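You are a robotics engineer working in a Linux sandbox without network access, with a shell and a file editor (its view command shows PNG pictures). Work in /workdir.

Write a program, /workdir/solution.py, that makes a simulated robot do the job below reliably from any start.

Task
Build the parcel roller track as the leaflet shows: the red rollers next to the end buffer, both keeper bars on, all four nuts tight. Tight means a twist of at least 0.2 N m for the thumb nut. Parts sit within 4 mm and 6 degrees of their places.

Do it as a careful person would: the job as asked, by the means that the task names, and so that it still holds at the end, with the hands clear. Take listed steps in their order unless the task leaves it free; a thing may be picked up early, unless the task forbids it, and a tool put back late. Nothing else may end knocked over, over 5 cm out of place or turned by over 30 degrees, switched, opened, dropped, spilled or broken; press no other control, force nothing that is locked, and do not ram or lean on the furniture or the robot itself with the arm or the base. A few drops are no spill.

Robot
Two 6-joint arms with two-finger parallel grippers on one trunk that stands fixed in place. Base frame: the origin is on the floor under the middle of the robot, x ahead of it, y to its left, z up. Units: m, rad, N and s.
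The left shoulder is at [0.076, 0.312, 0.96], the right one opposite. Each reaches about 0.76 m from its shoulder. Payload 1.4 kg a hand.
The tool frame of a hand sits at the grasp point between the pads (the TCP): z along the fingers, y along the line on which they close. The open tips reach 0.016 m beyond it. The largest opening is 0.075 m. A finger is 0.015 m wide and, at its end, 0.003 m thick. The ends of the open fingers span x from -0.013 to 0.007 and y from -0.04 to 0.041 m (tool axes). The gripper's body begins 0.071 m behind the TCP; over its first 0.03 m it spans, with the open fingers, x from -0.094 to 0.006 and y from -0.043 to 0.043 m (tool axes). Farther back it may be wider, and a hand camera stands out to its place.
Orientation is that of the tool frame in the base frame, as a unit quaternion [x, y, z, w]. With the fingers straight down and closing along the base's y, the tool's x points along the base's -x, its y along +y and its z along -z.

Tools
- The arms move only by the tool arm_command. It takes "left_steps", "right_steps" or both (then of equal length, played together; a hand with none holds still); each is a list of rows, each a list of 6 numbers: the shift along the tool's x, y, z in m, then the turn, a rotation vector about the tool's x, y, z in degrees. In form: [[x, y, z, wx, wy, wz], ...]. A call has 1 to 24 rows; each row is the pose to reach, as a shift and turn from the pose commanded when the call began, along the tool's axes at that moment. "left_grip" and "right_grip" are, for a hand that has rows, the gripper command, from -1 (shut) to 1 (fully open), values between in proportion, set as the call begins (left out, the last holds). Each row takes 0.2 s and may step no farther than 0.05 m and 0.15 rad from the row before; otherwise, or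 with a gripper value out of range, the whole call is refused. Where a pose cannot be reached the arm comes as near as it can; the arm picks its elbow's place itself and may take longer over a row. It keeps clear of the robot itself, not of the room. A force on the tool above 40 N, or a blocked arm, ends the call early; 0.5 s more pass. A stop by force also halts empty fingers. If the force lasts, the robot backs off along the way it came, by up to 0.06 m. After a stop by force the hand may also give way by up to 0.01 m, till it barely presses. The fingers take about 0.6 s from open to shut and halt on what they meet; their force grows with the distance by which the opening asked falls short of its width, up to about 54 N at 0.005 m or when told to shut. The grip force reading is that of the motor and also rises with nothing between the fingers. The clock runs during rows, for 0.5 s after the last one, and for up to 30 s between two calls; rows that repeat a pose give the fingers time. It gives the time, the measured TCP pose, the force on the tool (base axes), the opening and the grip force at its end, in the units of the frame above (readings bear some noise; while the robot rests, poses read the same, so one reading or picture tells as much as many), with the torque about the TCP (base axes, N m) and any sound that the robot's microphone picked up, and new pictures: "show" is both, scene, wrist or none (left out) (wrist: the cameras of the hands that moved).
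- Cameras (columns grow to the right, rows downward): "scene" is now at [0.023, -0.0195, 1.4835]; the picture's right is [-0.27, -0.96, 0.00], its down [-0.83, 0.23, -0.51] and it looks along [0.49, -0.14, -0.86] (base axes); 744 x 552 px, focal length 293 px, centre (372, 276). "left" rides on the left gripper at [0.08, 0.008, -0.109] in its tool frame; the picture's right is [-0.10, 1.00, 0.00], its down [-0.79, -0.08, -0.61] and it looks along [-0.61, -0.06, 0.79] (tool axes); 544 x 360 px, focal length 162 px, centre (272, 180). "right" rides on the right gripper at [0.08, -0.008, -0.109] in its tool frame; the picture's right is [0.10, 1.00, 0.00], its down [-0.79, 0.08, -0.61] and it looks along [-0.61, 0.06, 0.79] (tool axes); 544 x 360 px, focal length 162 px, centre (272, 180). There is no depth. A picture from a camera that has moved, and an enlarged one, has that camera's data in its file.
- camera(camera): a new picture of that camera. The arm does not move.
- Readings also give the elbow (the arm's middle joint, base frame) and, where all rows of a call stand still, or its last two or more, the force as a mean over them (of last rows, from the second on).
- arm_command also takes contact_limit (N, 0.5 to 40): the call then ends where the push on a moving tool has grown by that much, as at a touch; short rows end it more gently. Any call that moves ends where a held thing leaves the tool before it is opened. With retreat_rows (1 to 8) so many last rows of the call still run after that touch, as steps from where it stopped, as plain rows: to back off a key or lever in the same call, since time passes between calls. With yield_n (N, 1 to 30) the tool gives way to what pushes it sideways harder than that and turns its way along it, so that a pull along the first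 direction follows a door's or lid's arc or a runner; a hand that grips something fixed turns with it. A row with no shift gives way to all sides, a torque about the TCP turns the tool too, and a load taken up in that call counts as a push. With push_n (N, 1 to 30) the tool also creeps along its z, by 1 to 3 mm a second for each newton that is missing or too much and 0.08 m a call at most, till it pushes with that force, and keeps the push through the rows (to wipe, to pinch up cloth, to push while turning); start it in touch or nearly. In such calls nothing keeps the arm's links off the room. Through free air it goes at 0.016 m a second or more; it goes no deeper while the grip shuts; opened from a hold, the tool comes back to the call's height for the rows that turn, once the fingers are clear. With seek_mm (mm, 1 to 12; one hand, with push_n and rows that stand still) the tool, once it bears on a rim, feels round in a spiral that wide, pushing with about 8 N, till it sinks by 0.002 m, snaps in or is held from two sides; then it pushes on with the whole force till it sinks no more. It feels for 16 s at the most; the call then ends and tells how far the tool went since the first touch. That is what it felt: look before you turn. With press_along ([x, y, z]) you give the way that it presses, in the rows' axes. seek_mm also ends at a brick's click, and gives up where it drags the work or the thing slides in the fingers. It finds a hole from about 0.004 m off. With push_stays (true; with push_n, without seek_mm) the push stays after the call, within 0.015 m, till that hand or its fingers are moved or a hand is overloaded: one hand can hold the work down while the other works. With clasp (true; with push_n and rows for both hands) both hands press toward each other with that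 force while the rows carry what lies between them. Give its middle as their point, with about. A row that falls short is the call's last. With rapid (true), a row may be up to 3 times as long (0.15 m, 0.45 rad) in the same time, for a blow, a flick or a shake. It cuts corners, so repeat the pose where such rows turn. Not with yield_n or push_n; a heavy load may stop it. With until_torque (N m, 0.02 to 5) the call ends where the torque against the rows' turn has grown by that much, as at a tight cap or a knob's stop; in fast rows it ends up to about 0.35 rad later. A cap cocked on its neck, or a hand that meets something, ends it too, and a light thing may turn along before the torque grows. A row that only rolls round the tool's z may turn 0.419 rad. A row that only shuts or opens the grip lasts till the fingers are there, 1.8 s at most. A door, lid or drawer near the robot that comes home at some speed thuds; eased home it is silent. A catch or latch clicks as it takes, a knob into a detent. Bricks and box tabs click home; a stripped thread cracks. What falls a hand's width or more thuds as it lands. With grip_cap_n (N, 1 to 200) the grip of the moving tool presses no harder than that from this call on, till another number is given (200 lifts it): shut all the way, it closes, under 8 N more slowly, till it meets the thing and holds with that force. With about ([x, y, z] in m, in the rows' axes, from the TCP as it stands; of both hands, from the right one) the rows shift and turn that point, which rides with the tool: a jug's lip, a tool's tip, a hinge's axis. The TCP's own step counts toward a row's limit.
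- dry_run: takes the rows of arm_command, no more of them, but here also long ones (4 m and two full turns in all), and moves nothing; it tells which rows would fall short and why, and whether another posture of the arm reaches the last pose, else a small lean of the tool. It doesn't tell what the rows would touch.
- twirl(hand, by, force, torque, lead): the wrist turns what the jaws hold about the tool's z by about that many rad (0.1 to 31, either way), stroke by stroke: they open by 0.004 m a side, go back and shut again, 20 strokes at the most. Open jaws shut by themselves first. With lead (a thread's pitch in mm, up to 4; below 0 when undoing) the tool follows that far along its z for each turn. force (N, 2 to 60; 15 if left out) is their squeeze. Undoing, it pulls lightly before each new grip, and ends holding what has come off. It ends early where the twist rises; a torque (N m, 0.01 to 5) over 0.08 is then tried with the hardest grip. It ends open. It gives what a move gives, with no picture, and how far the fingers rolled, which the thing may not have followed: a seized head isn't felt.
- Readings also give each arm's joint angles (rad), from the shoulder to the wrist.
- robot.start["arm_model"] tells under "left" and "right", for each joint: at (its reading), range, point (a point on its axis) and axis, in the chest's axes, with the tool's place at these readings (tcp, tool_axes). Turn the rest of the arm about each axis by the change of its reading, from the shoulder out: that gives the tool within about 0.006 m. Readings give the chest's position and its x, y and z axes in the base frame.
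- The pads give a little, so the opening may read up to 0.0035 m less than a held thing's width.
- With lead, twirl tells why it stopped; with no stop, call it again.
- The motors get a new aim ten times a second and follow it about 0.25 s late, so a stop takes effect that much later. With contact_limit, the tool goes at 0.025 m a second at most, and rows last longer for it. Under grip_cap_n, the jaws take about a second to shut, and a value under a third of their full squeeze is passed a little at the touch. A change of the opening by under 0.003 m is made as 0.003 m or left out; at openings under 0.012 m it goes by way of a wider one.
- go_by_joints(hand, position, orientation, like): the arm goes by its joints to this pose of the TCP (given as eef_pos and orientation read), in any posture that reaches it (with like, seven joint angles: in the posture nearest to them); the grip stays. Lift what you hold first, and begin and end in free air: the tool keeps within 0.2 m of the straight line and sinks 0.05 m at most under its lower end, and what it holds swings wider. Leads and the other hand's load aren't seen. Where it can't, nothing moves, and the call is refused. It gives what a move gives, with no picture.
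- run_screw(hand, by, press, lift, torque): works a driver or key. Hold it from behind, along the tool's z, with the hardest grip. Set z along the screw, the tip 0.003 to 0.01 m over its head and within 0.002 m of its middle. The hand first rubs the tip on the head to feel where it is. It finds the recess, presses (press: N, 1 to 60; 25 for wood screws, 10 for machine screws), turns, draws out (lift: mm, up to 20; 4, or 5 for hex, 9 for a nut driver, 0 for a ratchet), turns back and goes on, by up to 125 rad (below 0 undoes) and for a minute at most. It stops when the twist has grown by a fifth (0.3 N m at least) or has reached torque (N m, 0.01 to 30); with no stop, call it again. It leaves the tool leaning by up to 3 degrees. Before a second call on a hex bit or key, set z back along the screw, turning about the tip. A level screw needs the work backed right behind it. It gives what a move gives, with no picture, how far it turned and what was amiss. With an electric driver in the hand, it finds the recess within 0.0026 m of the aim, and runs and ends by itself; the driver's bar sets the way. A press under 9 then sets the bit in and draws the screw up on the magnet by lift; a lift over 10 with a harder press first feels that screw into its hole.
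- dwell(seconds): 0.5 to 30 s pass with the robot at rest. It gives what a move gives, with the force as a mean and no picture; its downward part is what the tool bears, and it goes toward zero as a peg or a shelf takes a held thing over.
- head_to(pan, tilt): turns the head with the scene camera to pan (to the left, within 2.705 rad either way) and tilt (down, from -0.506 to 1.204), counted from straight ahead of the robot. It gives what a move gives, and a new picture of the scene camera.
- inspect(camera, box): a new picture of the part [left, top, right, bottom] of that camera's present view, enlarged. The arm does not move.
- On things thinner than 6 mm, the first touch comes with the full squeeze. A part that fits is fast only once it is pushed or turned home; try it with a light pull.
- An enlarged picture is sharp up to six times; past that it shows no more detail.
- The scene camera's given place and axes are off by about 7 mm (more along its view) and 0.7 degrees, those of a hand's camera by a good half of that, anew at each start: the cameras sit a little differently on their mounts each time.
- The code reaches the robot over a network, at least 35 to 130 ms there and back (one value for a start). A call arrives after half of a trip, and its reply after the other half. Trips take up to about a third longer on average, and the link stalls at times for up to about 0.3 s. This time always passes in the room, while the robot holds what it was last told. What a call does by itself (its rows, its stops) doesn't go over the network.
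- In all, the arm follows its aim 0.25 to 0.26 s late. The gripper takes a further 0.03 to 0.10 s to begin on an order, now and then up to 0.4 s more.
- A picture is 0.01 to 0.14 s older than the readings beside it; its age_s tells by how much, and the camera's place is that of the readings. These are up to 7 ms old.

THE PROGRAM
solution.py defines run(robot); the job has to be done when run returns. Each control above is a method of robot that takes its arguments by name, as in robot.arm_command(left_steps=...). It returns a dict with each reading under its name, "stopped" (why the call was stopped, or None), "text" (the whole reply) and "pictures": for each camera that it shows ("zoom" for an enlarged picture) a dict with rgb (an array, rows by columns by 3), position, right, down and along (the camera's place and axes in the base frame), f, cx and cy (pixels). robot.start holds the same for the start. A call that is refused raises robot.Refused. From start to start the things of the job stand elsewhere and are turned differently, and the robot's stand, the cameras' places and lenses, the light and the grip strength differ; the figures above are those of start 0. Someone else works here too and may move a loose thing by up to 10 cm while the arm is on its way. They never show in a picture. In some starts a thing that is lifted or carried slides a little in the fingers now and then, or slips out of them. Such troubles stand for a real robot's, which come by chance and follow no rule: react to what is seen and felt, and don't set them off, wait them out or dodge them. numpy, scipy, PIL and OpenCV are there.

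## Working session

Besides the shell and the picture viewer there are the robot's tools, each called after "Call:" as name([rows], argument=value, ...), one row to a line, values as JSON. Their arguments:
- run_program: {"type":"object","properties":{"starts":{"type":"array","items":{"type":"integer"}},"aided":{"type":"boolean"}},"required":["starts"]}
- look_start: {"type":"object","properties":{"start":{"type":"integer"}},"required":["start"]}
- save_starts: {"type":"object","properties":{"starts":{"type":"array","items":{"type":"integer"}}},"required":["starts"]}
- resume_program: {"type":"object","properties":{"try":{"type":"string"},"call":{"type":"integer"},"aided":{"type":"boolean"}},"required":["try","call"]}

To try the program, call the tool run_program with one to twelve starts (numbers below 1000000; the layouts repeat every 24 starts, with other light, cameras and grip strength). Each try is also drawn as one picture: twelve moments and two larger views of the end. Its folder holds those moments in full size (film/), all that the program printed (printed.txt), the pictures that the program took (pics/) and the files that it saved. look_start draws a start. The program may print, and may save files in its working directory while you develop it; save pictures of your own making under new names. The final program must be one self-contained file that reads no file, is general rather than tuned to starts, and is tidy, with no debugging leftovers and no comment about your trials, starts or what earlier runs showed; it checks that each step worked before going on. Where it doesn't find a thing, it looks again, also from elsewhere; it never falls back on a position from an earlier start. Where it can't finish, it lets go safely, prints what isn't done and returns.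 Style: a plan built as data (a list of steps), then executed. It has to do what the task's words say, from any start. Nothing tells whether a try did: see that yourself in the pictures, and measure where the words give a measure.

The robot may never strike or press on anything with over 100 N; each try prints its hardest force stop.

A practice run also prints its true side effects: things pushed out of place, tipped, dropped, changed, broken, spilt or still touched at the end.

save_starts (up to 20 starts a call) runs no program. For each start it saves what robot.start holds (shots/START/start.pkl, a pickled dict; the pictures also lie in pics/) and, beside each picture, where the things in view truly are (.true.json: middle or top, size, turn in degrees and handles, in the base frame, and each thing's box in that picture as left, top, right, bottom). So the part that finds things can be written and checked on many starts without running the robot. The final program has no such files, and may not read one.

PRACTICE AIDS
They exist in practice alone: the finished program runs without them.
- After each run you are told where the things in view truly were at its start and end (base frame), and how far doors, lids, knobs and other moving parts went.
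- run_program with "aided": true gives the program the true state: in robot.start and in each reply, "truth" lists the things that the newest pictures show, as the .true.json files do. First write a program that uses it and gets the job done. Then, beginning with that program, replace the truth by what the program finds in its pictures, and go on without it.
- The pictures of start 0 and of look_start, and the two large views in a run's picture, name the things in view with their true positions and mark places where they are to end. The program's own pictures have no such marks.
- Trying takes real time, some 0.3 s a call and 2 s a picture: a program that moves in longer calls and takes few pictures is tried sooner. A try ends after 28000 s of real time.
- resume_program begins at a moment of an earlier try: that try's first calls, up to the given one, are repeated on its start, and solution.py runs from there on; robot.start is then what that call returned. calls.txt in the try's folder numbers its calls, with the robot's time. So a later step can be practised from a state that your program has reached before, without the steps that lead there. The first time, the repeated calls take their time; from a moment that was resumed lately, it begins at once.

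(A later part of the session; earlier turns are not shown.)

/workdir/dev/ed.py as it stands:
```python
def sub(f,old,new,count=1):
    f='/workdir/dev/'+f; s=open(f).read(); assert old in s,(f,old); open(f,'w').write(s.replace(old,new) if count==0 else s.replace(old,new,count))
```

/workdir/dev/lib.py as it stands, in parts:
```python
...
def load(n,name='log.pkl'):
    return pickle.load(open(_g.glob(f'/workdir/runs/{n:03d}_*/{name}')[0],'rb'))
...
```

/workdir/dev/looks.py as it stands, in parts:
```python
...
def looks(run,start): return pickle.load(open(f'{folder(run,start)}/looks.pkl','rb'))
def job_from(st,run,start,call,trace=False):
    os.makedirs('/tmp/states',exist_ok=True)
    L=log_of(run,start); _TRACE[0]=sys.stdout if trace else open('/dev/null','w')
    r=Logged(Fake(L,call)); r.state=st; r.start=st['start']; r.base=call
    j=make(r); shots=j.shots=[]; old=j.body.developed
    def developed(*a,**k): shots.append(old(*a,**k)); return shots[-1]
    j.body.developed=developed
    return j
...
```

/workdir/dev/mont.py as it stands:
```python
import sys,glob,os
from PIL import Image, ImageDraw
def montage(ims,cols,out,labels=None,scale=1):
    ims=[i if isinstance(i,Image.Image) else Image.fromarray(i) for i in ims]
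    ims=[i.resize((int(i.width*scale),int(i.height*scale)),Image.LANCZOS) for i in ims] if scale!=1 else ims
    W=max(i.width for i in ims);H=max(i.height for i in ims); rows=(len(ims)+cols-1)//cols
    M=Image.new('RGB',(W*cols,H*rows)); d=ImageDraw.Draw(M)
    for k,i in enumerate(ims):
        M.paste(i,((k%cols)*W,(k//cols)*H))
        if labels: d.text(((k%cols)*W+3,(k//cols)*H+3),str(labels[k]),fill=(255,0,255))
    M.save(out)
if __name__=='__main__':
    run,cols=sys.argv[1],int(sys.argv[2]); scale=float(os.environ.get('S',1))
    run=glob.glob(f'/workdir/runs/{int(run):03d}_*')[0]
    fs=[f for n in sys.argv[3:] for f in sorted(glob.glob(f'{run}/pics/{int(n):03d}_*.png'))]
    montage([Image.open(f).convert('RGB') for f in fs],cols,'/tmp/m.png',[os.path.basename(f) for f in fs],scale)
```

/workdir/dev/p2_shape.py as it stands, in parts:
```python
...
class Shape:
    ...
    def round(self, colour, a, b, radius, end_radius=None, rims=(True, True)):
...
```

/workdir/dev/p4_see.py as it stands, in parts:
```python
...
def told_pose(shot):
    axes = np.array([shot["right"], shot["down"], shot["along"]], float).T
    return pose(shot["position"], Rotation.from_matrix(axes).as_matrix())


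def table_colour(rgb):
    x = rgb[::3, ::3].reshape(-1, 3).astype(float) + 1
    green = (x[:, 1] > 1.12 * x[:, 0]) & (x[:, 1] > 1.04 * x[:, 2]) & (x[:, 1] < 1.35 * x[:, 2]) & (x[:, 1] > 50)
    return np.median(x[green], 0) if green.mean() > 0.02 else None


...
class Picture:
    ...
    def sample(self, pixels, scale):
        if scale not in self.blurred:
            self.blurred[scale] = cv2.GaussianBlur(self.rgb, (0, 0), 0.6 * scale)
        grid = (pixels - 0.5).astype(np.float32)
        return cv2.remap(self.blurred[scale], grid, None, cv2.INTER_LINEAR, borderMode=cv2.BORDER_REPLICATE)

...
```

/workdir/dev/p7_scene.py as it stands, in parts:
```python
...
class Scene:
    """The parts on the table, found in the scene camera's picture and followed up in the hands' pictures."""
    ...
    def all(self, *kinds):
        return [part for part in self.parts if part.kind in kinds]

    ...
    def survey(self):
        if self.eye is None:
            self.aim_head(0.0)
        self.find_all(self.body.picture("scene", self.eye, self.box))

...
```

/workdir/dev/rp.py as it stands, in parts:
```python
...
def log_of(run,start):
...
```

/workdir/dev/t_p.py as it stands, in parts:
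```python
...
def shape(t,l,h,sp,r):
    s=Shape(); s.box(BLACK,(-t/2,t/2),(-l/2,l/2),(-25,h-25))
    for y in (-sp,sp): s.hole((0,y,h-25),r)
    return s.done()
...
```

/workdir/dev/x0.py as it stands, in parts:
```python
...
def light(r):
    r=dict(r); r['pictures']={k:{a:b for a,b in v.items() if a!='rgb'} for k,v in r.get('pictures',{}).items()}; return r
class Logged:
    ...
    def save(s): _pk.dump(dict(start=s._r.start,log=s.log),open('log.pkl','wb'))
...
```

View /tmp/m.png

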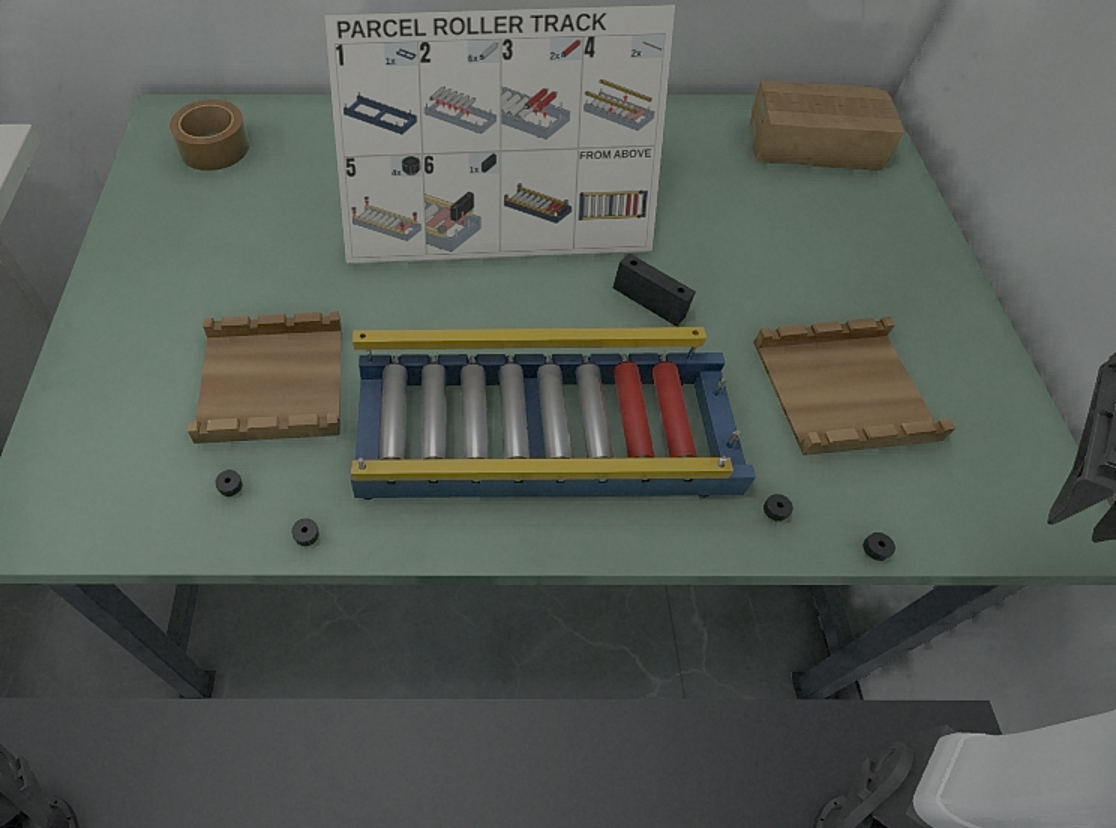

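```bash
cd /workdir/runs && grep -v "look\|miss" 027_start57/trace.txt | cut -c1-330 | sed -n '1,3p;/clear the table/,$p' | head -60
```

```text
   0    0.0 MARK find the parts
   3    3.4 MARK steel roller into slot 6
   3    3.4 take steel(0.560 -0.469 0.764 99) right tilt 20
 162  210.6 MARK clear the table before the frame
 162  210.6   pull needed 0.085
 162  210.6 take bar(0.353 -0.208 0.748 94) left tilt 35 right tilt 0
 168  220.3   taken [ -0.3  -0.0   1.5   0.0  -0.1  -0.1] 0.0156 [  0.4   0.0  -1.2   0.3  -0.1   0.2] 0.0156
 175  227.9   let go bar [  0.8   0.1   0.0   0.0  -0.1   0.1] F [ 0.9 -1.   2.2] [  1.0  -1.8  -0.9   0.2  -0.0  -0.1] F [ 3.3 -0.1  2.8]
 179  230.0 take nut(0.416 -0.431 0.749 130) right tilt 10
 186  243.3   taken [ -0.3  -0.4  -0.3  -0.1   0.1  -0.2] 0.0254
 192  249.7   let go nut [  0.1  -1.0   0.3   0.1  -0.0  -0.1] F [-1.2 -0.4  2.8]
 195  251.8 MARK near keeper bar
 195  251.8 take bar(0.409 -0.190 0.748 88) left tilt 20 right tilt 0
 201  261.7   taken [  0.2   0.0  -0.5   0.2   0.4  -0.1] 0.0156 [ -0.4  -0.0   1.4   0.1   0.2   0.2] 0.0156
 224  292.3   let go bar [  0.3  -0.6   1.3  -0.0  -0.1  -0.1] F [ 1.3 -1.1 -0.7] [ -0.9  -0.2   0.3  -0.1  -0.0  -0.0] F [ 1.1  0.  -1.5]
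 228  294.4 MARK draw the frame within reach
 228  294.4   pull needed 0.095
 228  294.4 take bar(0.462 -0.192 0.792 90) left tilt 20 right tilt 20
 233  299.9   taken [ -0.3  -0.0  -1.5  -0.2   0.0  -0.2] 0.0156 [  0.5   0.0   0.0  -0.1  -0.1   0.1] 0.0156
 246  315.8   let go bar [ -1.8  -0.6   0.1  -0.7  -1.3   0.1] F [-0.4  0.6 -0.3] [ -1.9   0.7   0.5  -0.5  -2.1  -0.0] F [ 5.  -0.8  0.4]
 250  317.9 MARK far keeper bar
 250  317.9 take bar(0.425 -0.196 0.801 90) left tilt 35 right tilt 20
 255  323.6   taken [ -1.4   0.0   0.4   0.1  -0.2  -0.2] 0.0156 [  0.1  -0.0  -0.4  -0.0  -0.3  -0.2] 0.0156
 283  356.5   let go bar [  0.6  -0.6   0.6   0.1  -0.4  -0.0] F [ 0.2 -0.8  1. ] [  0.2  -0.4   0.2   0.2  -0.1   0.0] F [ 0.3 -1.2  2.4]
 287  358.6 MARK thumb nut 1 on and tight
 287  358.6 take nut(0.421 -0.480 0.749 130) right tilt 10
 292  370.6   taken [ -0.5  -0.6   1.0  -0.1   0.2  -0.4] 0.0250
 312  388.6   let go nut 
 372  552.8 STOP stopped in row 3 (right hand): the torque grew by the amount asked; the commanded pose is now the measured one
 382  560.2   twist True 0.62 asked 0.50 h -0.7
 384  562.3 MARK thumb nut 2 on and tight
 384  562.3 take nut(0.424 -0.548 0.749 121) right tilt 10
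 389  571.1   taken [  0.9   1.6  -1.4   0.1  -0.1  -0.0] 0.0254
 398  579.8   let go nut 
 462  753.7 STOP stopped in row 3 (right hand): the torque grew by the amount asked; the commanded pose is now the measured one
 472  761.2   twist True 0.5 asked 0.49 h 0.1
 474  763.3 MARK thumb nut 3 on and tight
 474  763.3 take nut(0.355 0.125 0.749 180) right tilt 30
 480  772.5   taken [ -0.8   0.0  -2.0   0.3  -0.2  -0.1] 0.0257
 488  781.5   let go nut 
 575  981.5 STOP stopped in row 3 (right hand): the torque grew by the amount asked; the commanded pose is now the measured one
 585  989.4   twist True 0.52 asked 0.49 h -0.3
 587  991.5 MARK thumb nut 4 on and tight
 587  991.5 TROUBLE the right hand reaches no nut
 587  991.5 MARK free hands
 589  995.7 TROUBLE the right hand reaches no nut
 589  995.7 MARK free hands
 590  995.7 TROUBLE the right hand reaches no nut
 590  995.7 MARK free hands
 591  995.7 TROUBLE the right hand reaches no nut
 591  995.7 MARK free hands
 592  995.7 TROUBLE the right hand reaches no nut
 592  995.7 MARK free hands
```

```bash
cd /workdir/dev && export OMP_NUM_THREADS=1 OPENBLAS_NUM_THREADS=1 && (time python3 looks.py 27 48 49 50 51 52 53 54 55 56 57 58 59) > /tmp/looks27.txt 2>&1 &
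cd /workdir/dev && python3 -c "
from PIL import Image
import numpy as np, glob
d='/workdir/runs/027_start57/'
f=sorted(glob.glob(d+'pics/*zoom.png'))[-1]
im=Image.open(f).convert('RGB')
im.resize((im.width*3//2,im.height*3//2)).save('/tmp/m.png')
"
```

```text
(no output)
```

View /tmp/m.png

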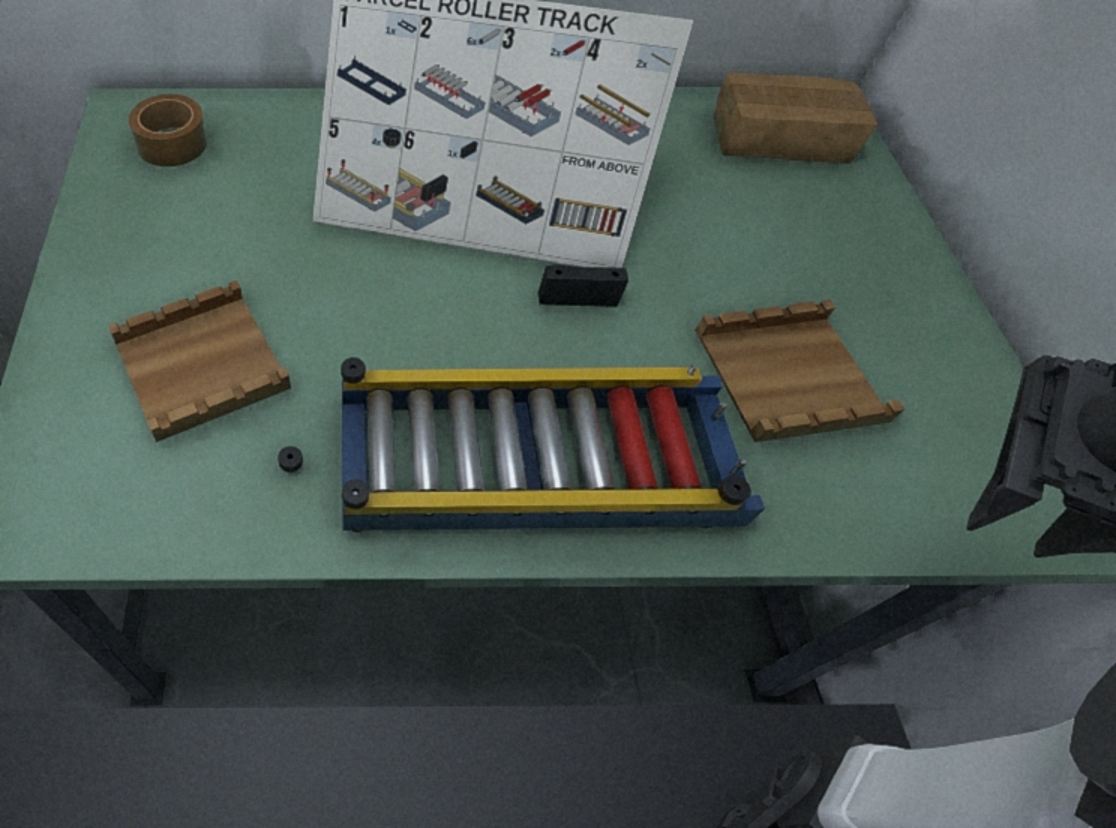

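```bash
cd /workdir/runs && grep -H "TROUBLE" 02[2-7]*/trace.txt | sed 's/trace.txt: *//' | awk '{$2="";print}' | cut -c1-130 | grep -v "reach\|sticks" | head -70
```

```text
023_start1/227  TROUBLE the bar is not where it was (31 of 63 edge points)
023_start1/231  TROUBLE the table is not where it was (0 of 0 edge points)
023_start1/702  TROUBLE the buffer is not where it was (79 of 185 edge points)
023_start1/705  TROUBLE the table is not where it was (0 of 0 edge points)
023_start1/711  TROUBLE the buffer is not where it was (46 of 151 edge points)
023_start1/717  TROUBLE the buffer is not where it was (47 of 154 edge points)
023_start1/723  TROUBLE the buffer is not where it was (44 of 151 edge points)
023_start1/729  TROUBLE the buffer is not where it was (37 of 153 edge points)
023_start3/519  TROUBLE a move was stopped in row 3 (right hand): the force on the tool passed its limit at 40 N (the readings are
023_start3/627  TROUBLE the buffer is not where it was (97 of 209 edge points)
023_start3/630  TROUBLE the table is not where it was (0 of 0 edge points)
023_start5/219  TROUBLE the bar is not where it was (35 of 72 edge points)
023_start5/223  TROUBLE the table is not where it was (0 of 0 edge points)
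023_start5/511  TROUBLE the nut does not go onto its pins
023_start5/514  TROUBLE the table is not where it was (0 of 0 edge points)
023_start5/729  TROUBLE the fingers do not get down round the buffer
023_start5/738  TROUBLE the buffer is not where it was (3 of 7 edge points)
023_start5/756  TROUBLE the buffer is not where it was (82 of 171 edge points)
023_start5/759  TROUBLE the table is not where it was (0 of 0 edge points)
023_start5/761  TROUBLE no loose end buffer is in sight
023_start5/762  TROUBLE no loose end buffer is in sight
024_start27/174  TROUBLE the nut is not where it was (5 of 63 edge points)
024_start29/176  TROUBLE the nut is not where it was (9 of 56 edge points)
024_start31/340  TROUBLE the nut is not where it was (3 of 62 edge points)
024_start33/190  TROUBLE the nut is not where it was (2 of 61 edge points)
024_start33/210  TROUBLE the nut is not where it was (5 of 58 edge points)
024_start33/526  TROUBLE the nut is not where it was (6 of 63 edge points)
024_start34/172  TROUBLE the nut is not where it was (3 of 54 edge points)
024_start35/199  TROUBLE the nut is not where it was (9 of 57 edge points)
025_start28/427  TROUBLE the bar is not where it was (17 of 51 edge points)
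026_start28/377  TROUBLE the bar is not where it was (16 of 48 edge points)
027_start50/334  TROUBLE the nut is not where it was (97 of 208 edge points)
027_start51/226  TROUBLE a move was stopped in row 6 (right hand): the held thing left the tool; the commanded pose is now the mea
027_start54/3  TROUBLE the frame is not in sight
027_start54/4  TROUBLE the frame is not in sight
027_start55/27  TROUBLE the red is not where it was (64 of 131 edge points)
027_start56/332  TROUBLE the nut is not where it was (2 of 62 edge points)
027_start58/80  TROUBLE the fingers do not get down round the steel
027_start58/262  TROUBLE the nut is not where it was (0 of 58 edge points)
027_start59/170  TROUBLE the nut is not where it was (2 of 60 edge points)
```

```bash
cd /workdir/dev && export OMP_NUM_THREADS=1 OPENBLAS_NUM_THREADS=1; cat /tmp/looks27.txt; cat > t_x.py <<'E'
from lib import *
from PIL import Image
import glob,json,random
def new(rgb):
    x = rgb[::3, ::3].reshape(-1, 3).astype(float) + 1
    r,g,b=np.log(x).T
    green=(np.abs(2*g-r-b-0.4)<0.17)&(np.abs(r-b+0.1)<0.4)&(x[:,1]>40)
    return (np.median(x[green],0) if green.mean()>0.02 else None),green.mean()
def truth(rgb,js):
    T=told_pose(js); H,W=rgb.shape[:2]; v,u=np.mgrid[0:H:3,0:W:3]
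    d=np.stack([(u-js['cx'])/js['f'],(v-js['cy'])/js['f'],1+0*u],-1).reshape(-1,3)@T[:3,:3].T
    P=T[:3,3]+d*((0.74-T[2,3])/np.minimum(d[:,2],-1e-3))[:,None]
    x=rgb[::3,::3].reshape(-1,3).astype(float)+1; ok=(P[:,0]>0.33)&(P[:,0]<0.85)&(abs(P[:,1]+0.1)<0.5)
    x=x[ok]; r,g,b=np.log(x).T; k=(2*g-r-b>0.2)&(abs(r-b+0.1)<0.55)&(x[:,1]>30)
    return np.median(x[k],0) if k.sum()>200 else None
random.seed(1)
def dev(a,b): 
    if a is None: return 9
    l=np.log(a/b); return max(abs(l[0]-l[1]),abs(l[2]-l[1]),abs(l.mean())/4)
for d in sorted(glob.glob('/workdir/runs/02[47]_*')):
    out=[]
    for cam in ('scene','left','right'):
        fs=sorted(glob.glob(d+f'/pics/*_{cam}.png')); fs=random.sample(fs,min(len(fs),8)); e=[]
        for f in fs:
            rgb=np.array(Image.open(f).convert('RGB')); js=json.load(open(f[:-3]+'json'))
            if 'cx' not in js: js.update(cx=rgb.shape[1]/2,cy=rgb.shape[0]/2)
            t=truth(rgb,js)
            if t is not None: e.append((dev(table_colour(rgb),t),dev(new(rgb)[0],t)))
        out.append('%.2f>%.2f'%tuple(np.max(e,0)))
    print(d[-11:],*out)
E
cat /workdir/runs/027_start54/pics/002_scene.json; python3 t_x.py
```

```text
{"position": [0.0295, 0.0001, 1.4874], "right": [0.0013, -1.0, 0.0], "down": [-0.8304, -0.0011, -0.5572], "along": [0.5572, 0.0007, -0.8304], "f": 365.6, "cx": 372.0, "cy": 276.0, "age_s": 0.124}024_start24 0.01>0.01 0.04>0.03 0.02>0.02
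024_start25 0.02>0.01 0.12>0.08 0.04>0.03
024_start26 0.01>0.01 0.04>0.04 0.02>0.02
024_start27 0.01>0.01 0.08>0.06 0.05>0.03
024_start28 0.01>0.01 0.04>0.04 0.03>0.03
024_start29 0.00>0.01 0.03>0.03 0.02>0.01
024_start30 0.00>0.01 0.03>0.03 0.02>0.02
024_start31 0.01>0.01 0.06>0.04 0.02>0.02
024_start32 0.00>0.01 0.05>0.05 0.07>0.06
024_start33 0.01>0.01 0.06>0.06 0.03>0.04
024_start34 0.01>0.01 0.07>0.06 0.04>0.04
024_start35 0.01>0.01 0.08>0.07 0.02>0.02
027_start48 0.01>0.01 0.05>0.03 0.08>0.05
027_start49 0.01>0.01 0.04>0.04 0.05>0.03
027_start50 0.01>0.01 0.12>0.06 0.03>0.02
027_start51 0.00>0.00 0.06>0.05 0.11>0.11
027_start52 0.01>0.01 0.04>0.03 0.02>0.03
027_start53 0.01>0.01 0.12>0.08 0.02>0.01
027_start54 9.00>0.02 0.04>0.03 0.08>0.04
027_start55 0.01>0.01 0.14>0.11 0.03>0.02
027_start56 0.00>0.01 0.15>0.15 0.09>0.08
027_start57 0.01>0.01 0.11>0.08 0.02>0.03
027_start58 0.01>0.01 0.06>0.04 0.05>0.04
027_start59 0.01>0.01 0.04>0.03 0.03>0.02
```

```bash
cd /workdir/dev && export OMP_NUM_THREADS=1 OPENBLAS_NUM_THREADS=1; mkdir -p old/v3 && cp p*.py old/v3/; cat > /tmp/e.py <<'E'
from ed import sub
sub('p4_see.py','''    x = rgb[::3, ::3].reshape(-1, 3).astype(float) + 1
    green = (x[:, 1] > 1.12 * x[:, 0]) & (x[:, 1] > 1.04 * x[:, 2]) & (x[:, 1] < 1.35 * x[:, 2]) & (x[:, 1] > 50)
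    return np.median(x[green], 0) if green.mean() > 0.02 else None
''','''    """The colour of the table, told by its surplus of green, which is the same in warm and in cold light."""
    x = cv2.blur(rgb[..., :3], (3, 3))[::3, ::3].reshape(-1, 3).astype(float) + 1
    tint = np.log(x) @ [[-1, 1], [2, 0], [-1, -1]]
    green = np.all(np.abs(tint - (0.43, -0.1)) < (0.15, 0.45), 1) & (x[:, 1] > 35)
    if green.mean() < 0.01:
        return None
    return np.median(x[np.all(np.abs(tint - np.median(tint[green], 0)) < 0.12, 1) & (x[:, 1] > 35)], 0)
''')
E
cp /tmp/e.py e_tmp.py; python3 e_tmp.py; sed -i 's/dev(table_colour(rgb),t),dev(new(rgb)\[0\],t)/dev(new(rgb)[0],t),dev(table_colour(rgb),t)/' t_x.py; python3 t_x.py; cat /tmp/looks27.txt
```

```text
024_start24 0.01>0.01 0.03>0.04 0.02>0.02
024_start25 0.01>0.01 0.08>0.12 0.03>0.03
024_start26 0.01>0.01 0.04>0.04 0.02>0.02
024_start27 0.01>0.01 0.06>0.07 0.03>0.04
024_start28 0.01>0.01 0.04>0.04 0.03>0.03
024_start29 0.01>0.01 0.03>0.03 0.01>0.02
024_start30 0.01>0.01 0.03>0.03 0.02>0.02
024_start31 0.01>0.01 0.04>0.05 0.02>0.02
024_start32 0.01>0.01 0.05>0.05 0.06>0.07
024_start33 0.01>0.01 0.06>0.07 0.04>0.04
024_start34 0.01>0.01 0.06>0.07 0.04>0.03
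024_start35 0.01>0.01 0.07>0.08 0.02>0.02
027_start48 0.01>0.01 0.03>0.04 0.05>0.06
027_start49 0.01>0.01 0.04>0.04 0.03>0.03
027_start50 0.01>0.01 0.06>0.11 0.02>0.01
027_start51 0.00>0.02 0.05>0.04 0.11>0.11
027_start52 0.01>0.01 0.03>0.03 0.03>0.03
027_start53 0.01>0.01 0.08>0.12 0.01>0.02
027_start54 0.02>0.03 0.03>0.04 0.04>0.07
027_start55 0.01>0.01 0.11>0.13 0.02>0.02
027_start56 0.01>0.01 0.15>0.15 0.08>0.09
027_start57 0.01>0.01 0.08>0.08 0.03>0.03
027_start58 0.01>0.01 0.04>0.06 0.04>0.05
027_start59 0.01>0.01 0.03>0.03 0.02>0.03
```

```bash
cd /workdir/dev && export OMP_NUM_THREADS=1 OPENBLAS_NUM_THREADS=1; sleep 240; cat /tmp/looks27.txt; awk '$1>=20 && $1<=40' ../runs/027_start55/trace.txt | cut -c1-200; awk '$1>=70 && $1<=95' ../runs/027_start58/trace.txt | cut -c1-200;  awk '$1>=325 && $1<=350' ../runs/027_start50/trace.txt | cut -c1-200
```

```text
  20   24.9   let go steel [  2.1   1.3   0.8   0.2  -0.6  -0.1] F [ 2.   0.5 -0.6]
  23   27.0   look r[  0.0  -0.6  -0.7  -0.0  -0.1  -0.1] frame 495/557 rack 101/105 steel 108/152 bar 0/0 bar 0/0
  23   27.0 MARK red rollers to the buffer's end
  23   27.0 take red(0.547 0.244 0.765 57) left tilt 37
  27   36.2   look l[ -5.8  20.6 -11.2   2.3   4.9  -1.0] frame 237/314[  1.8  -1.4  -0.0   0.0   0.0  -0.9] rack 56/214[ -2.0   0.5   0.0  -0.0  -0.0  -0.8] bar 58/150 bar 0/0
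  27   36.2 TROUBLE the red is not where it was (64 of 131 edge points)
  27   36.2 MARK free hands
  31   44.9 survey missing [] frame(0.521 -0.091 0.740 -90) rack(0.541 -0.468 0.740 -111) rack(0.559 0.263 0.740 57) bar(0.391 -0.068 0.748 89) bar(0.340 -0.044 0.748 89) buffer(0.699 -0.290 0.765 175
  31   44.9 take red(0.547 0.244 0.765 57) left tilt 20
  33   52.7   look l[ -5.2   2.0   2.0   0.0  -0.2   0.5] frame 300/355 rack 172/220[  0.8  -2.4   0.0   0.0   0.0  -0.3] red 137/147 bar 116/169 bar 0/0
  38   57.8   taken [  0.0  -0.9  -0.1   0.3  -0.0   0.2] 0.0269
  71   96.5   let go steel [  0.8  -0.0   0.5  -0.1  -0.2  -0.0] F [-2.3 -2.   0. ]
  74   98.9   look r[  0.5   0.6   1.2   0.1  -0.0  -0.1] frame 450/498 steel 131/142 rack 39/71 bar 0/0 bar 0/0
  74   98.9 MARK steel roller into slot 5
  74   98.9 take steel(0.594 -0.462 0.764 -105) right tilt 30
  76  104.3   look r[  0.5   0.8   0.2  -0.1   0.0  -0.0] rack 229/243 steel 100/124
  80  108.3 TROUBLE the fingers do not get down round the steel
  80  108.3 MARK free hands
  84  113.4 survey missing [] frame(0.542 -0.019 0.739 -91) rack(0.611 -0.396 0.739 -105) rack(0.546 0.312 0.739 -95) bar(0.423 -0.019 0.747 91) bar(0.365 0.024 0.747 89) buffer(0.699 -0.187 0.764 -14
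  84  113.4 take steel(0.594 -0.461 0.764 -105) right tilt 30
  86  120.1   look r[ -0.1  -0.4  -0.1   0.1  -0.0  -0.2] rack 209/228 steel 110/128
  90  124.4   taken [ -0.0  -1.4  -0.0   0.0  -0.2  -0.0] 0.0270
  93  130.0   look r[ -0.3  -0.1  -1.0  -0.1   0.1  -0.0] frame 435/506 steel 121/130 steel 98/118 steel 121/146[ -1.7  -0.2  -0.7   0.2  -1.8   0.3] bar 0/0 bar 0/0
 328  518.5   look l[  1.0   0.7  -0.2  -0.0  -0.1   0.3] frame 114/132 rack 66/87 bar 166/170 bar 161/164 nut 65/66
 330  521.3 STOP stopped in row 3 (left hand): the torque grew by the amount asked; the commanded pose is now the measured one
 334  523.3   look l[ -1.6  -0.1  -0.2   0.0  -0.1  -0.1] frame 155/201 rack 145/169 bar 165/168 bar 166/236 nut 97/208
 334  523.3 TROUBLE the nut is not where it was (97 of 208 edge points)
 334  523.3 MARK free hands
 338  529.0 survey missing [] frame(0.482 -0.053 0.740 -89) rack(0.551 0.315 0.740 60) rack(0.504 -0.416 0.740 120) buffer(0.681 -0.068 0.765 -170) nut(0.356 -0.386 0.749 90) nut(0.370 0.199 0.749 8) 
 340  536.1   look l[  1.1   0.8   0.4   0.1   0.1   0.1] frame 99/115 bar 173/177 bar 135/151 nut 55/55 rack 70/96
 343  540.1 STOP stopped in row 3 (left hand): the torque grew by the amount asked; the commanded pose is now the measured one
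 345  541.1   look l[  0.3   0.4   0.3  -0.1  -0.0   0.0] frame 113/130 bar 165/168 bar 167/170 nut 66/68 rack 51/66
 348  542.3   look l[ -0.2  -0.1   0.3  -0.1   0.0   0.0] frame 148/171 bar 166/170 bar 227/234 nut 169/205 rack 153/174
```

```bash
cd /workdir/dev; cat /tmp/looks27.txt; ls ../runs/027_*/looks.pkl; ps aux | grep looks.py | head -3; grep -n "def table_colour" -A9 p4_see.py
```

```text
27 48 113
27 49 108
27 50 103
27 51 47
27 52 105
27 53 111
27 54 101
27 55 106
27 56 95
27 57 89
27 58 99
27 59 99

real	14m0.337s
user	13m26.212s
sys	0m4.786s
../runs/027_start48/looks.pkl
../runs/027_start49/looks.pkl
../runs/027_start50/looks.pkl
../runs/027_start51/looks.pkl
../runs/027_start52/looks.pkl
../runs/027_start53/looks.pkl
../runs/027_start54/looks.pkl
../runs/027_start55/looks.pkl
../runs/027_start56/looks.pkl
../runs/027_start57/looks.pkl
../runs/027_start58/looks.pkl
../runs/027_start59/looks.pkl
agent     9106  0.0  0.0   4324  2684 ?        S    05:59   0:00 grep looks.py
58:def table_colour(rgb):
59-    """The colour of the table, told by its surplus of green, which is the same in warm and in cold light."""
60-    x = cv2.blur(rgb[..., :3], (3, 3))[::3, ::3].reshape(-1, 3).astype(float) + 1
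61-    tint = np.log(x) @ [[-1, 1], [2, 0], [-1, -1]]
62-    green = np.all(np.abs(tint - (0.43, -0.1)) < (0.15, 0.45), 1) & (x[:, 1] > 35)
63-    if green.mean() < 0.01:
64-        return None
65-    return np.median(x[np.all(np.abs(tint - np.median(tint[green], 0)) < 0.12, 1) & (x[:, 1] > 35)], 0)
66-
67-
```

```bash
cd /workdir/dev && export OMP_NUM_THREADS=1 OPENBLAS_NUM_THREADS=1; python3 - <<'E'
from looks import *
for s,c in ((55,27),(50,334),(58,76)):
    for o in looks(27,s):
        if o['end']==c: print(s,o['call'],o['end'])
L=log_of(27,58)
for i in range(74,90):
    c=L['log'][i]; r=c['reply']
    if 'right_eef_pos' in r and c['name']=='arm_command': print(i+1,len(c['args'].get('right_steps',[])),r['right_eef_pos'],r['right_force'],r['right_opening'],np.round(c['args']['right_steps'][-1],4) if 'right_steps' in c['args'] else '')
E
MAG=1.4 python3 rp.py 27:55:25 27:50:332
```

```text
55 25 27
50 332 334
58 75 76
75 20 [0.5911, -0.4571, 0.8118] [0.8, -0.6, 2.1] 0.039 [-0.0313 -0.4869  0.0507  9.8772  6.9716 10.1988]
77 1 [0.5911, -0.4537, 0.8089] [1.1, 0.2, -0.3] 0.039 [ 0.0023  0.0022  0.0029 -0.3381  0.2599 -0.189 ]
78 4 [0.5925, -0.4551, 0.771] [-3.7, 1.7, 0.7] 0.039 [ 0.0182 -0.0005  0.0308 -0.0471 -0.001   0.1   ]
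79 1 [0.5911, -0.4547, 0.7695] [1.3, -0.4, 0.0] 0.039 [-0.0003 -0.0002 -0.0023 -0.1033 -0.2245 -0.0007]
80 1 [0.5881, -0.4533, 0.7677] [2.5, -1.0, -1.4] 0.039 [-0.0023 -0.0003 -0.0028 -0.1236 -0.4744  0.0206]
81 1 [0.5881, -0.4532, 0.7674] [1.3, -0.1, -0.7] 0.039 [0. 0. 0. 0. 0. 0.]
82 3 [0.5858, -0.4532, 0.7995] [-6.1, 2.4, -0.9] 0.039 [-0.0143 -0.0017 -0.0297 -0.0914  0.8803  0.1493]
83 12 [0.2446, -0.4678, 0.9888] [2.0, -2.6, 0.7] 0.039 [ 0.1878 -0.0989 -0.3264  6.3191 18.6628 12.603 ]
85 16 [0.5935, -0.457, 0.8107] [-4.6, 0.5, 0.7] 0.039 [ -0.2535   0.1804   0.2385  -5.6715 -19.1488 -12.2097]
87 1 [0.5906, -0.4523, 0.8048] [-0.3, 0.7, -0.4] 0.039 [ 0.0035  0.0027  0.0007 -0.2925  0.1239 -0.6128]
88 4 [0.5929, -0.4525, 0.7768] [5.4, -1.6, -1.1] 0.039 [ 0.0153 -0.0005  0.0277 -0.0025 -0.4911 -0.1875]
89 1 [0.5912, -0.4529, 0.7739] [4.5, -1.5, -1.2] 0.039 [ 0.0026 -0.0015  0.0027  0.2111  0.4668  0.1854]
90 1 [0.5904, -0.454, 0.7732] [-1.2, 0.9, 1.1] 0.027 [0. 0. 0. 0. 0. 0.]
  27    0.0   look l[ -5.8  20.6 -11.2   2.3   4.9  -1.0] frame 237/314[  1.8  -1.4  -0.0   0.0   0.0  -0.9] rack 56/214[ -2.0   0.5   0.0  -0.0  -0.0  -0.8] bar 58/150 bar 0/0
 334    0.0   look l[ -1.6  -0.1  -0.2   0.0  -0.1  -0.1] frame 158/202 rack 145/170 bar 165/168 bar 168/237 nut 97/209
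```

View /tmp/m.png

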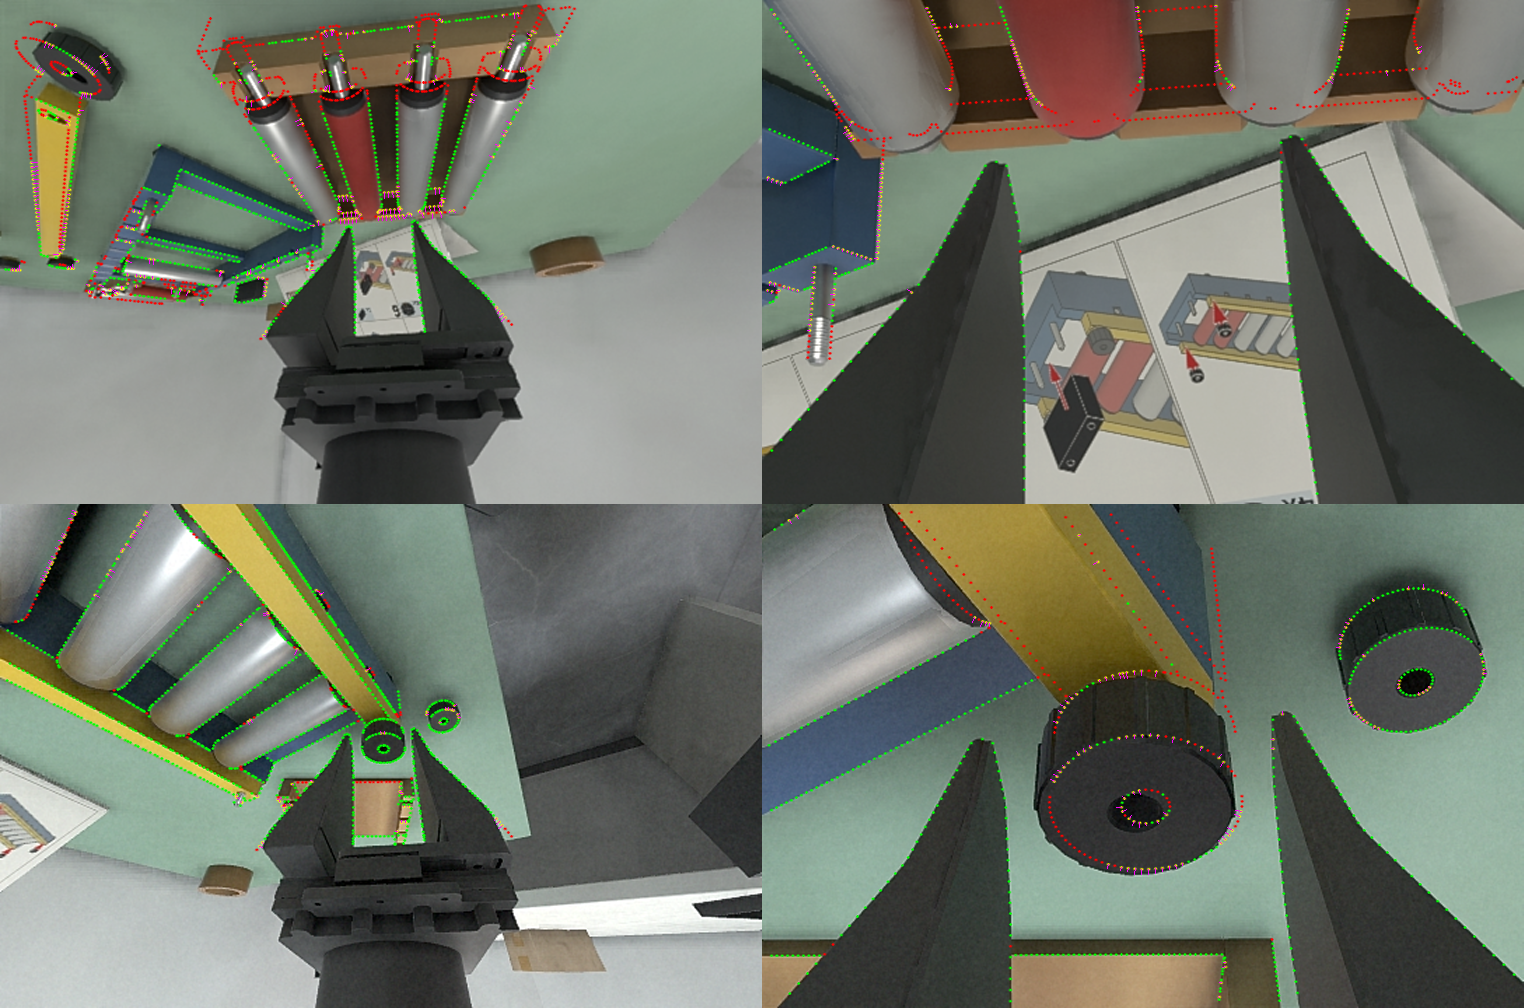

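```bash
cd /workdir/dev && export OMP_NUM_THREADS=1 OPENBLAS_NUM_THREADS=1; cat > t_x.py <<'E'
from looks import *
import collections
S=collections.defaultdict(list)
old=Scene.tried
def tried(s,*a,**k):
    r=old(s,*a,**k); r[1][0].score=r[0]
    for p in r[1]: p.first=p.share
    return r
Scene.tried=tried
for run,starts in ((27,range(48,60)),(24,(27,33))):
  for s in starts:
    n=0
    for o in looks(run,s):
        if o['kind']!='survey': continue
        n+=1
        if n>3 and run==27: break
        j=job_from(o['before'],run,s,o['call'])
        try: j.scene.survey()
        except End as e: print(s,e); continue
        for p in j.scene.parts:
            if hasattr(p,'score'): S[p.kind+' score'].append((round(p.score,2),s,o['call']))
            else: S[p.kind+' in '+p.parent.kind].append((round(p.first,2),s,o['call']))
for k,v in S.items():
    v.sort(); print(k,len(v),'median',v[len(v)//2][0],' '.join('%.2f(%d:%d)'%x for x in v[:9]))
E
time python3 t_x.py
```

```text
54 call 3: inspect asked, log has cameraTraceback (most recent call last):
  File "/workdir/dev/t_x.py", line 13, in <module>
    for o in looks(run,s):
             ~~~~~^^^^^^^
  File "/workdir/dev/looks.py", line 23, in looks
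    def looks(run,start): return pickle.load(open(f'{folder(run,start)}/looks.pkl','rb'))
                                             ~~~~^^^^^^^^^^^^^^^^^^^^^^^^^^^^^^^^^^^^^^^
FileNotFoundError: [Errno 2] No such file or directory: '/workdir/runs/024_start27/looks.pkl'

real	1m25.558s
user	1m22.219s
sys	0m1.066s
```

```bash
cd /workdir/dev && export OMP_NUM_THREADS=1 OPENBLAS_NUM_THREADS=1; sed -i 's/for run,starts in ((27,range(48,60)),(24,(27,33))):/for run,starts in ((27,range(48,60)),):/' t_x.py; python3 t_x.py; ls ../runs/024*/looks.pkl
```

```text
54 call 3: inspect asked, log has camera
frame score 31 median 0.8 0.66(56:649) 0.67(52:740) 0.67(56:335) 0.68(55:739) 0.68(57:588) 0.68(57:589) 0.70(58:265) 0.71(59:686) 0.72(50:337)
rack score 62 median 0.9 0.60(54:4) 0.61(54:3) 0.63(50:1) 0.65(57:1) 0.65(59:1) 0.69(54:4) 0.71(54:3) 0.71(56:1) 0.72(57:1)
steel in rack 87 median 0.86 0.52(56:1) 0.56(57:1) 0.58(54:4) 0.59(53:1) 0.60(50:1) 0.62(56:1) 0.63(54:3) 0.63(54:4) 0.64(59:1)
red in rack 30 median 0.85 0.70(57:1) 0.73(54:4) 0.74(54:3) 0.77(58:1) 0.78(58:1) 0.79(49:1) 0.79(51:1) 0.80(57:1) 0.80(58:83)
bar score 33 median 0.94 0.75(54:3) 0.75(54:4) 0.82(54:3) 0.84(54:4) 0.90(58:1) 0.90(58:83) 0.92(56:1) 0.93(48:1) 0.93(49:1)
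buffer score 22 median 0.9 0.74(54:4) 0.75(54:3) 0.81(53:1) 0.86(52:1) 0.89(58:1) 0.89(58:265) 0.90(50:1) 0.90(55:1) 0.90(55:30)
nut score 84 median 0.85 0.63(54:4) 0.64(54:4) 0.65(54:3) 0.68(54:3) 0.69(54:3) 0.70(54:4) 0.74(49:1) 0.74(54:3) 0.74(54:4)
steel in frame 99 median 0.67 0.31(49:745) 0.37(59:686) 0.38(59:686) 0.41(52:740) 0.42(56:335) 0.46(50:337) 0.48(56:649) 0.48(57:588) 0.49(57:588)
red in frame 32 median 0.98 0.75(59:173) 0.81(59:173) 0.90(58:265) 0.92(57:588) 0.92(57:589) 0.93(50:337) 0.93(53:772) 0.93(57:588) 0.93(57:589)
bar in frame 29 median 0.97 0.94(57:589) 0.95(52:740) 0.95(55:739) 0.95(56:649) 0.95(57:588) 0.95(57:588) 0.95(57:589) 0.95(58:265) 0.95(58:265)
buffer in frame 8 median 0.99 0.93(56:649) 0.99(49:745) 0.99(52:740) 0.99(53:772) 0.99(55:739) 0.99(59:686) 1.00(48:799) 1.00(50:694)
nut in frame 40 median 0.9 0.72(57:589) 0.75(57:588) 0.76(52:740) 0.76(55:739) 0.76(55:739) 0.77(52:740) 0.78(56:649) 0.79(48:799) 0.79(56:649)
../runs/024_start28/looks.pkl
../runs/024_start33/looks.pkl
```

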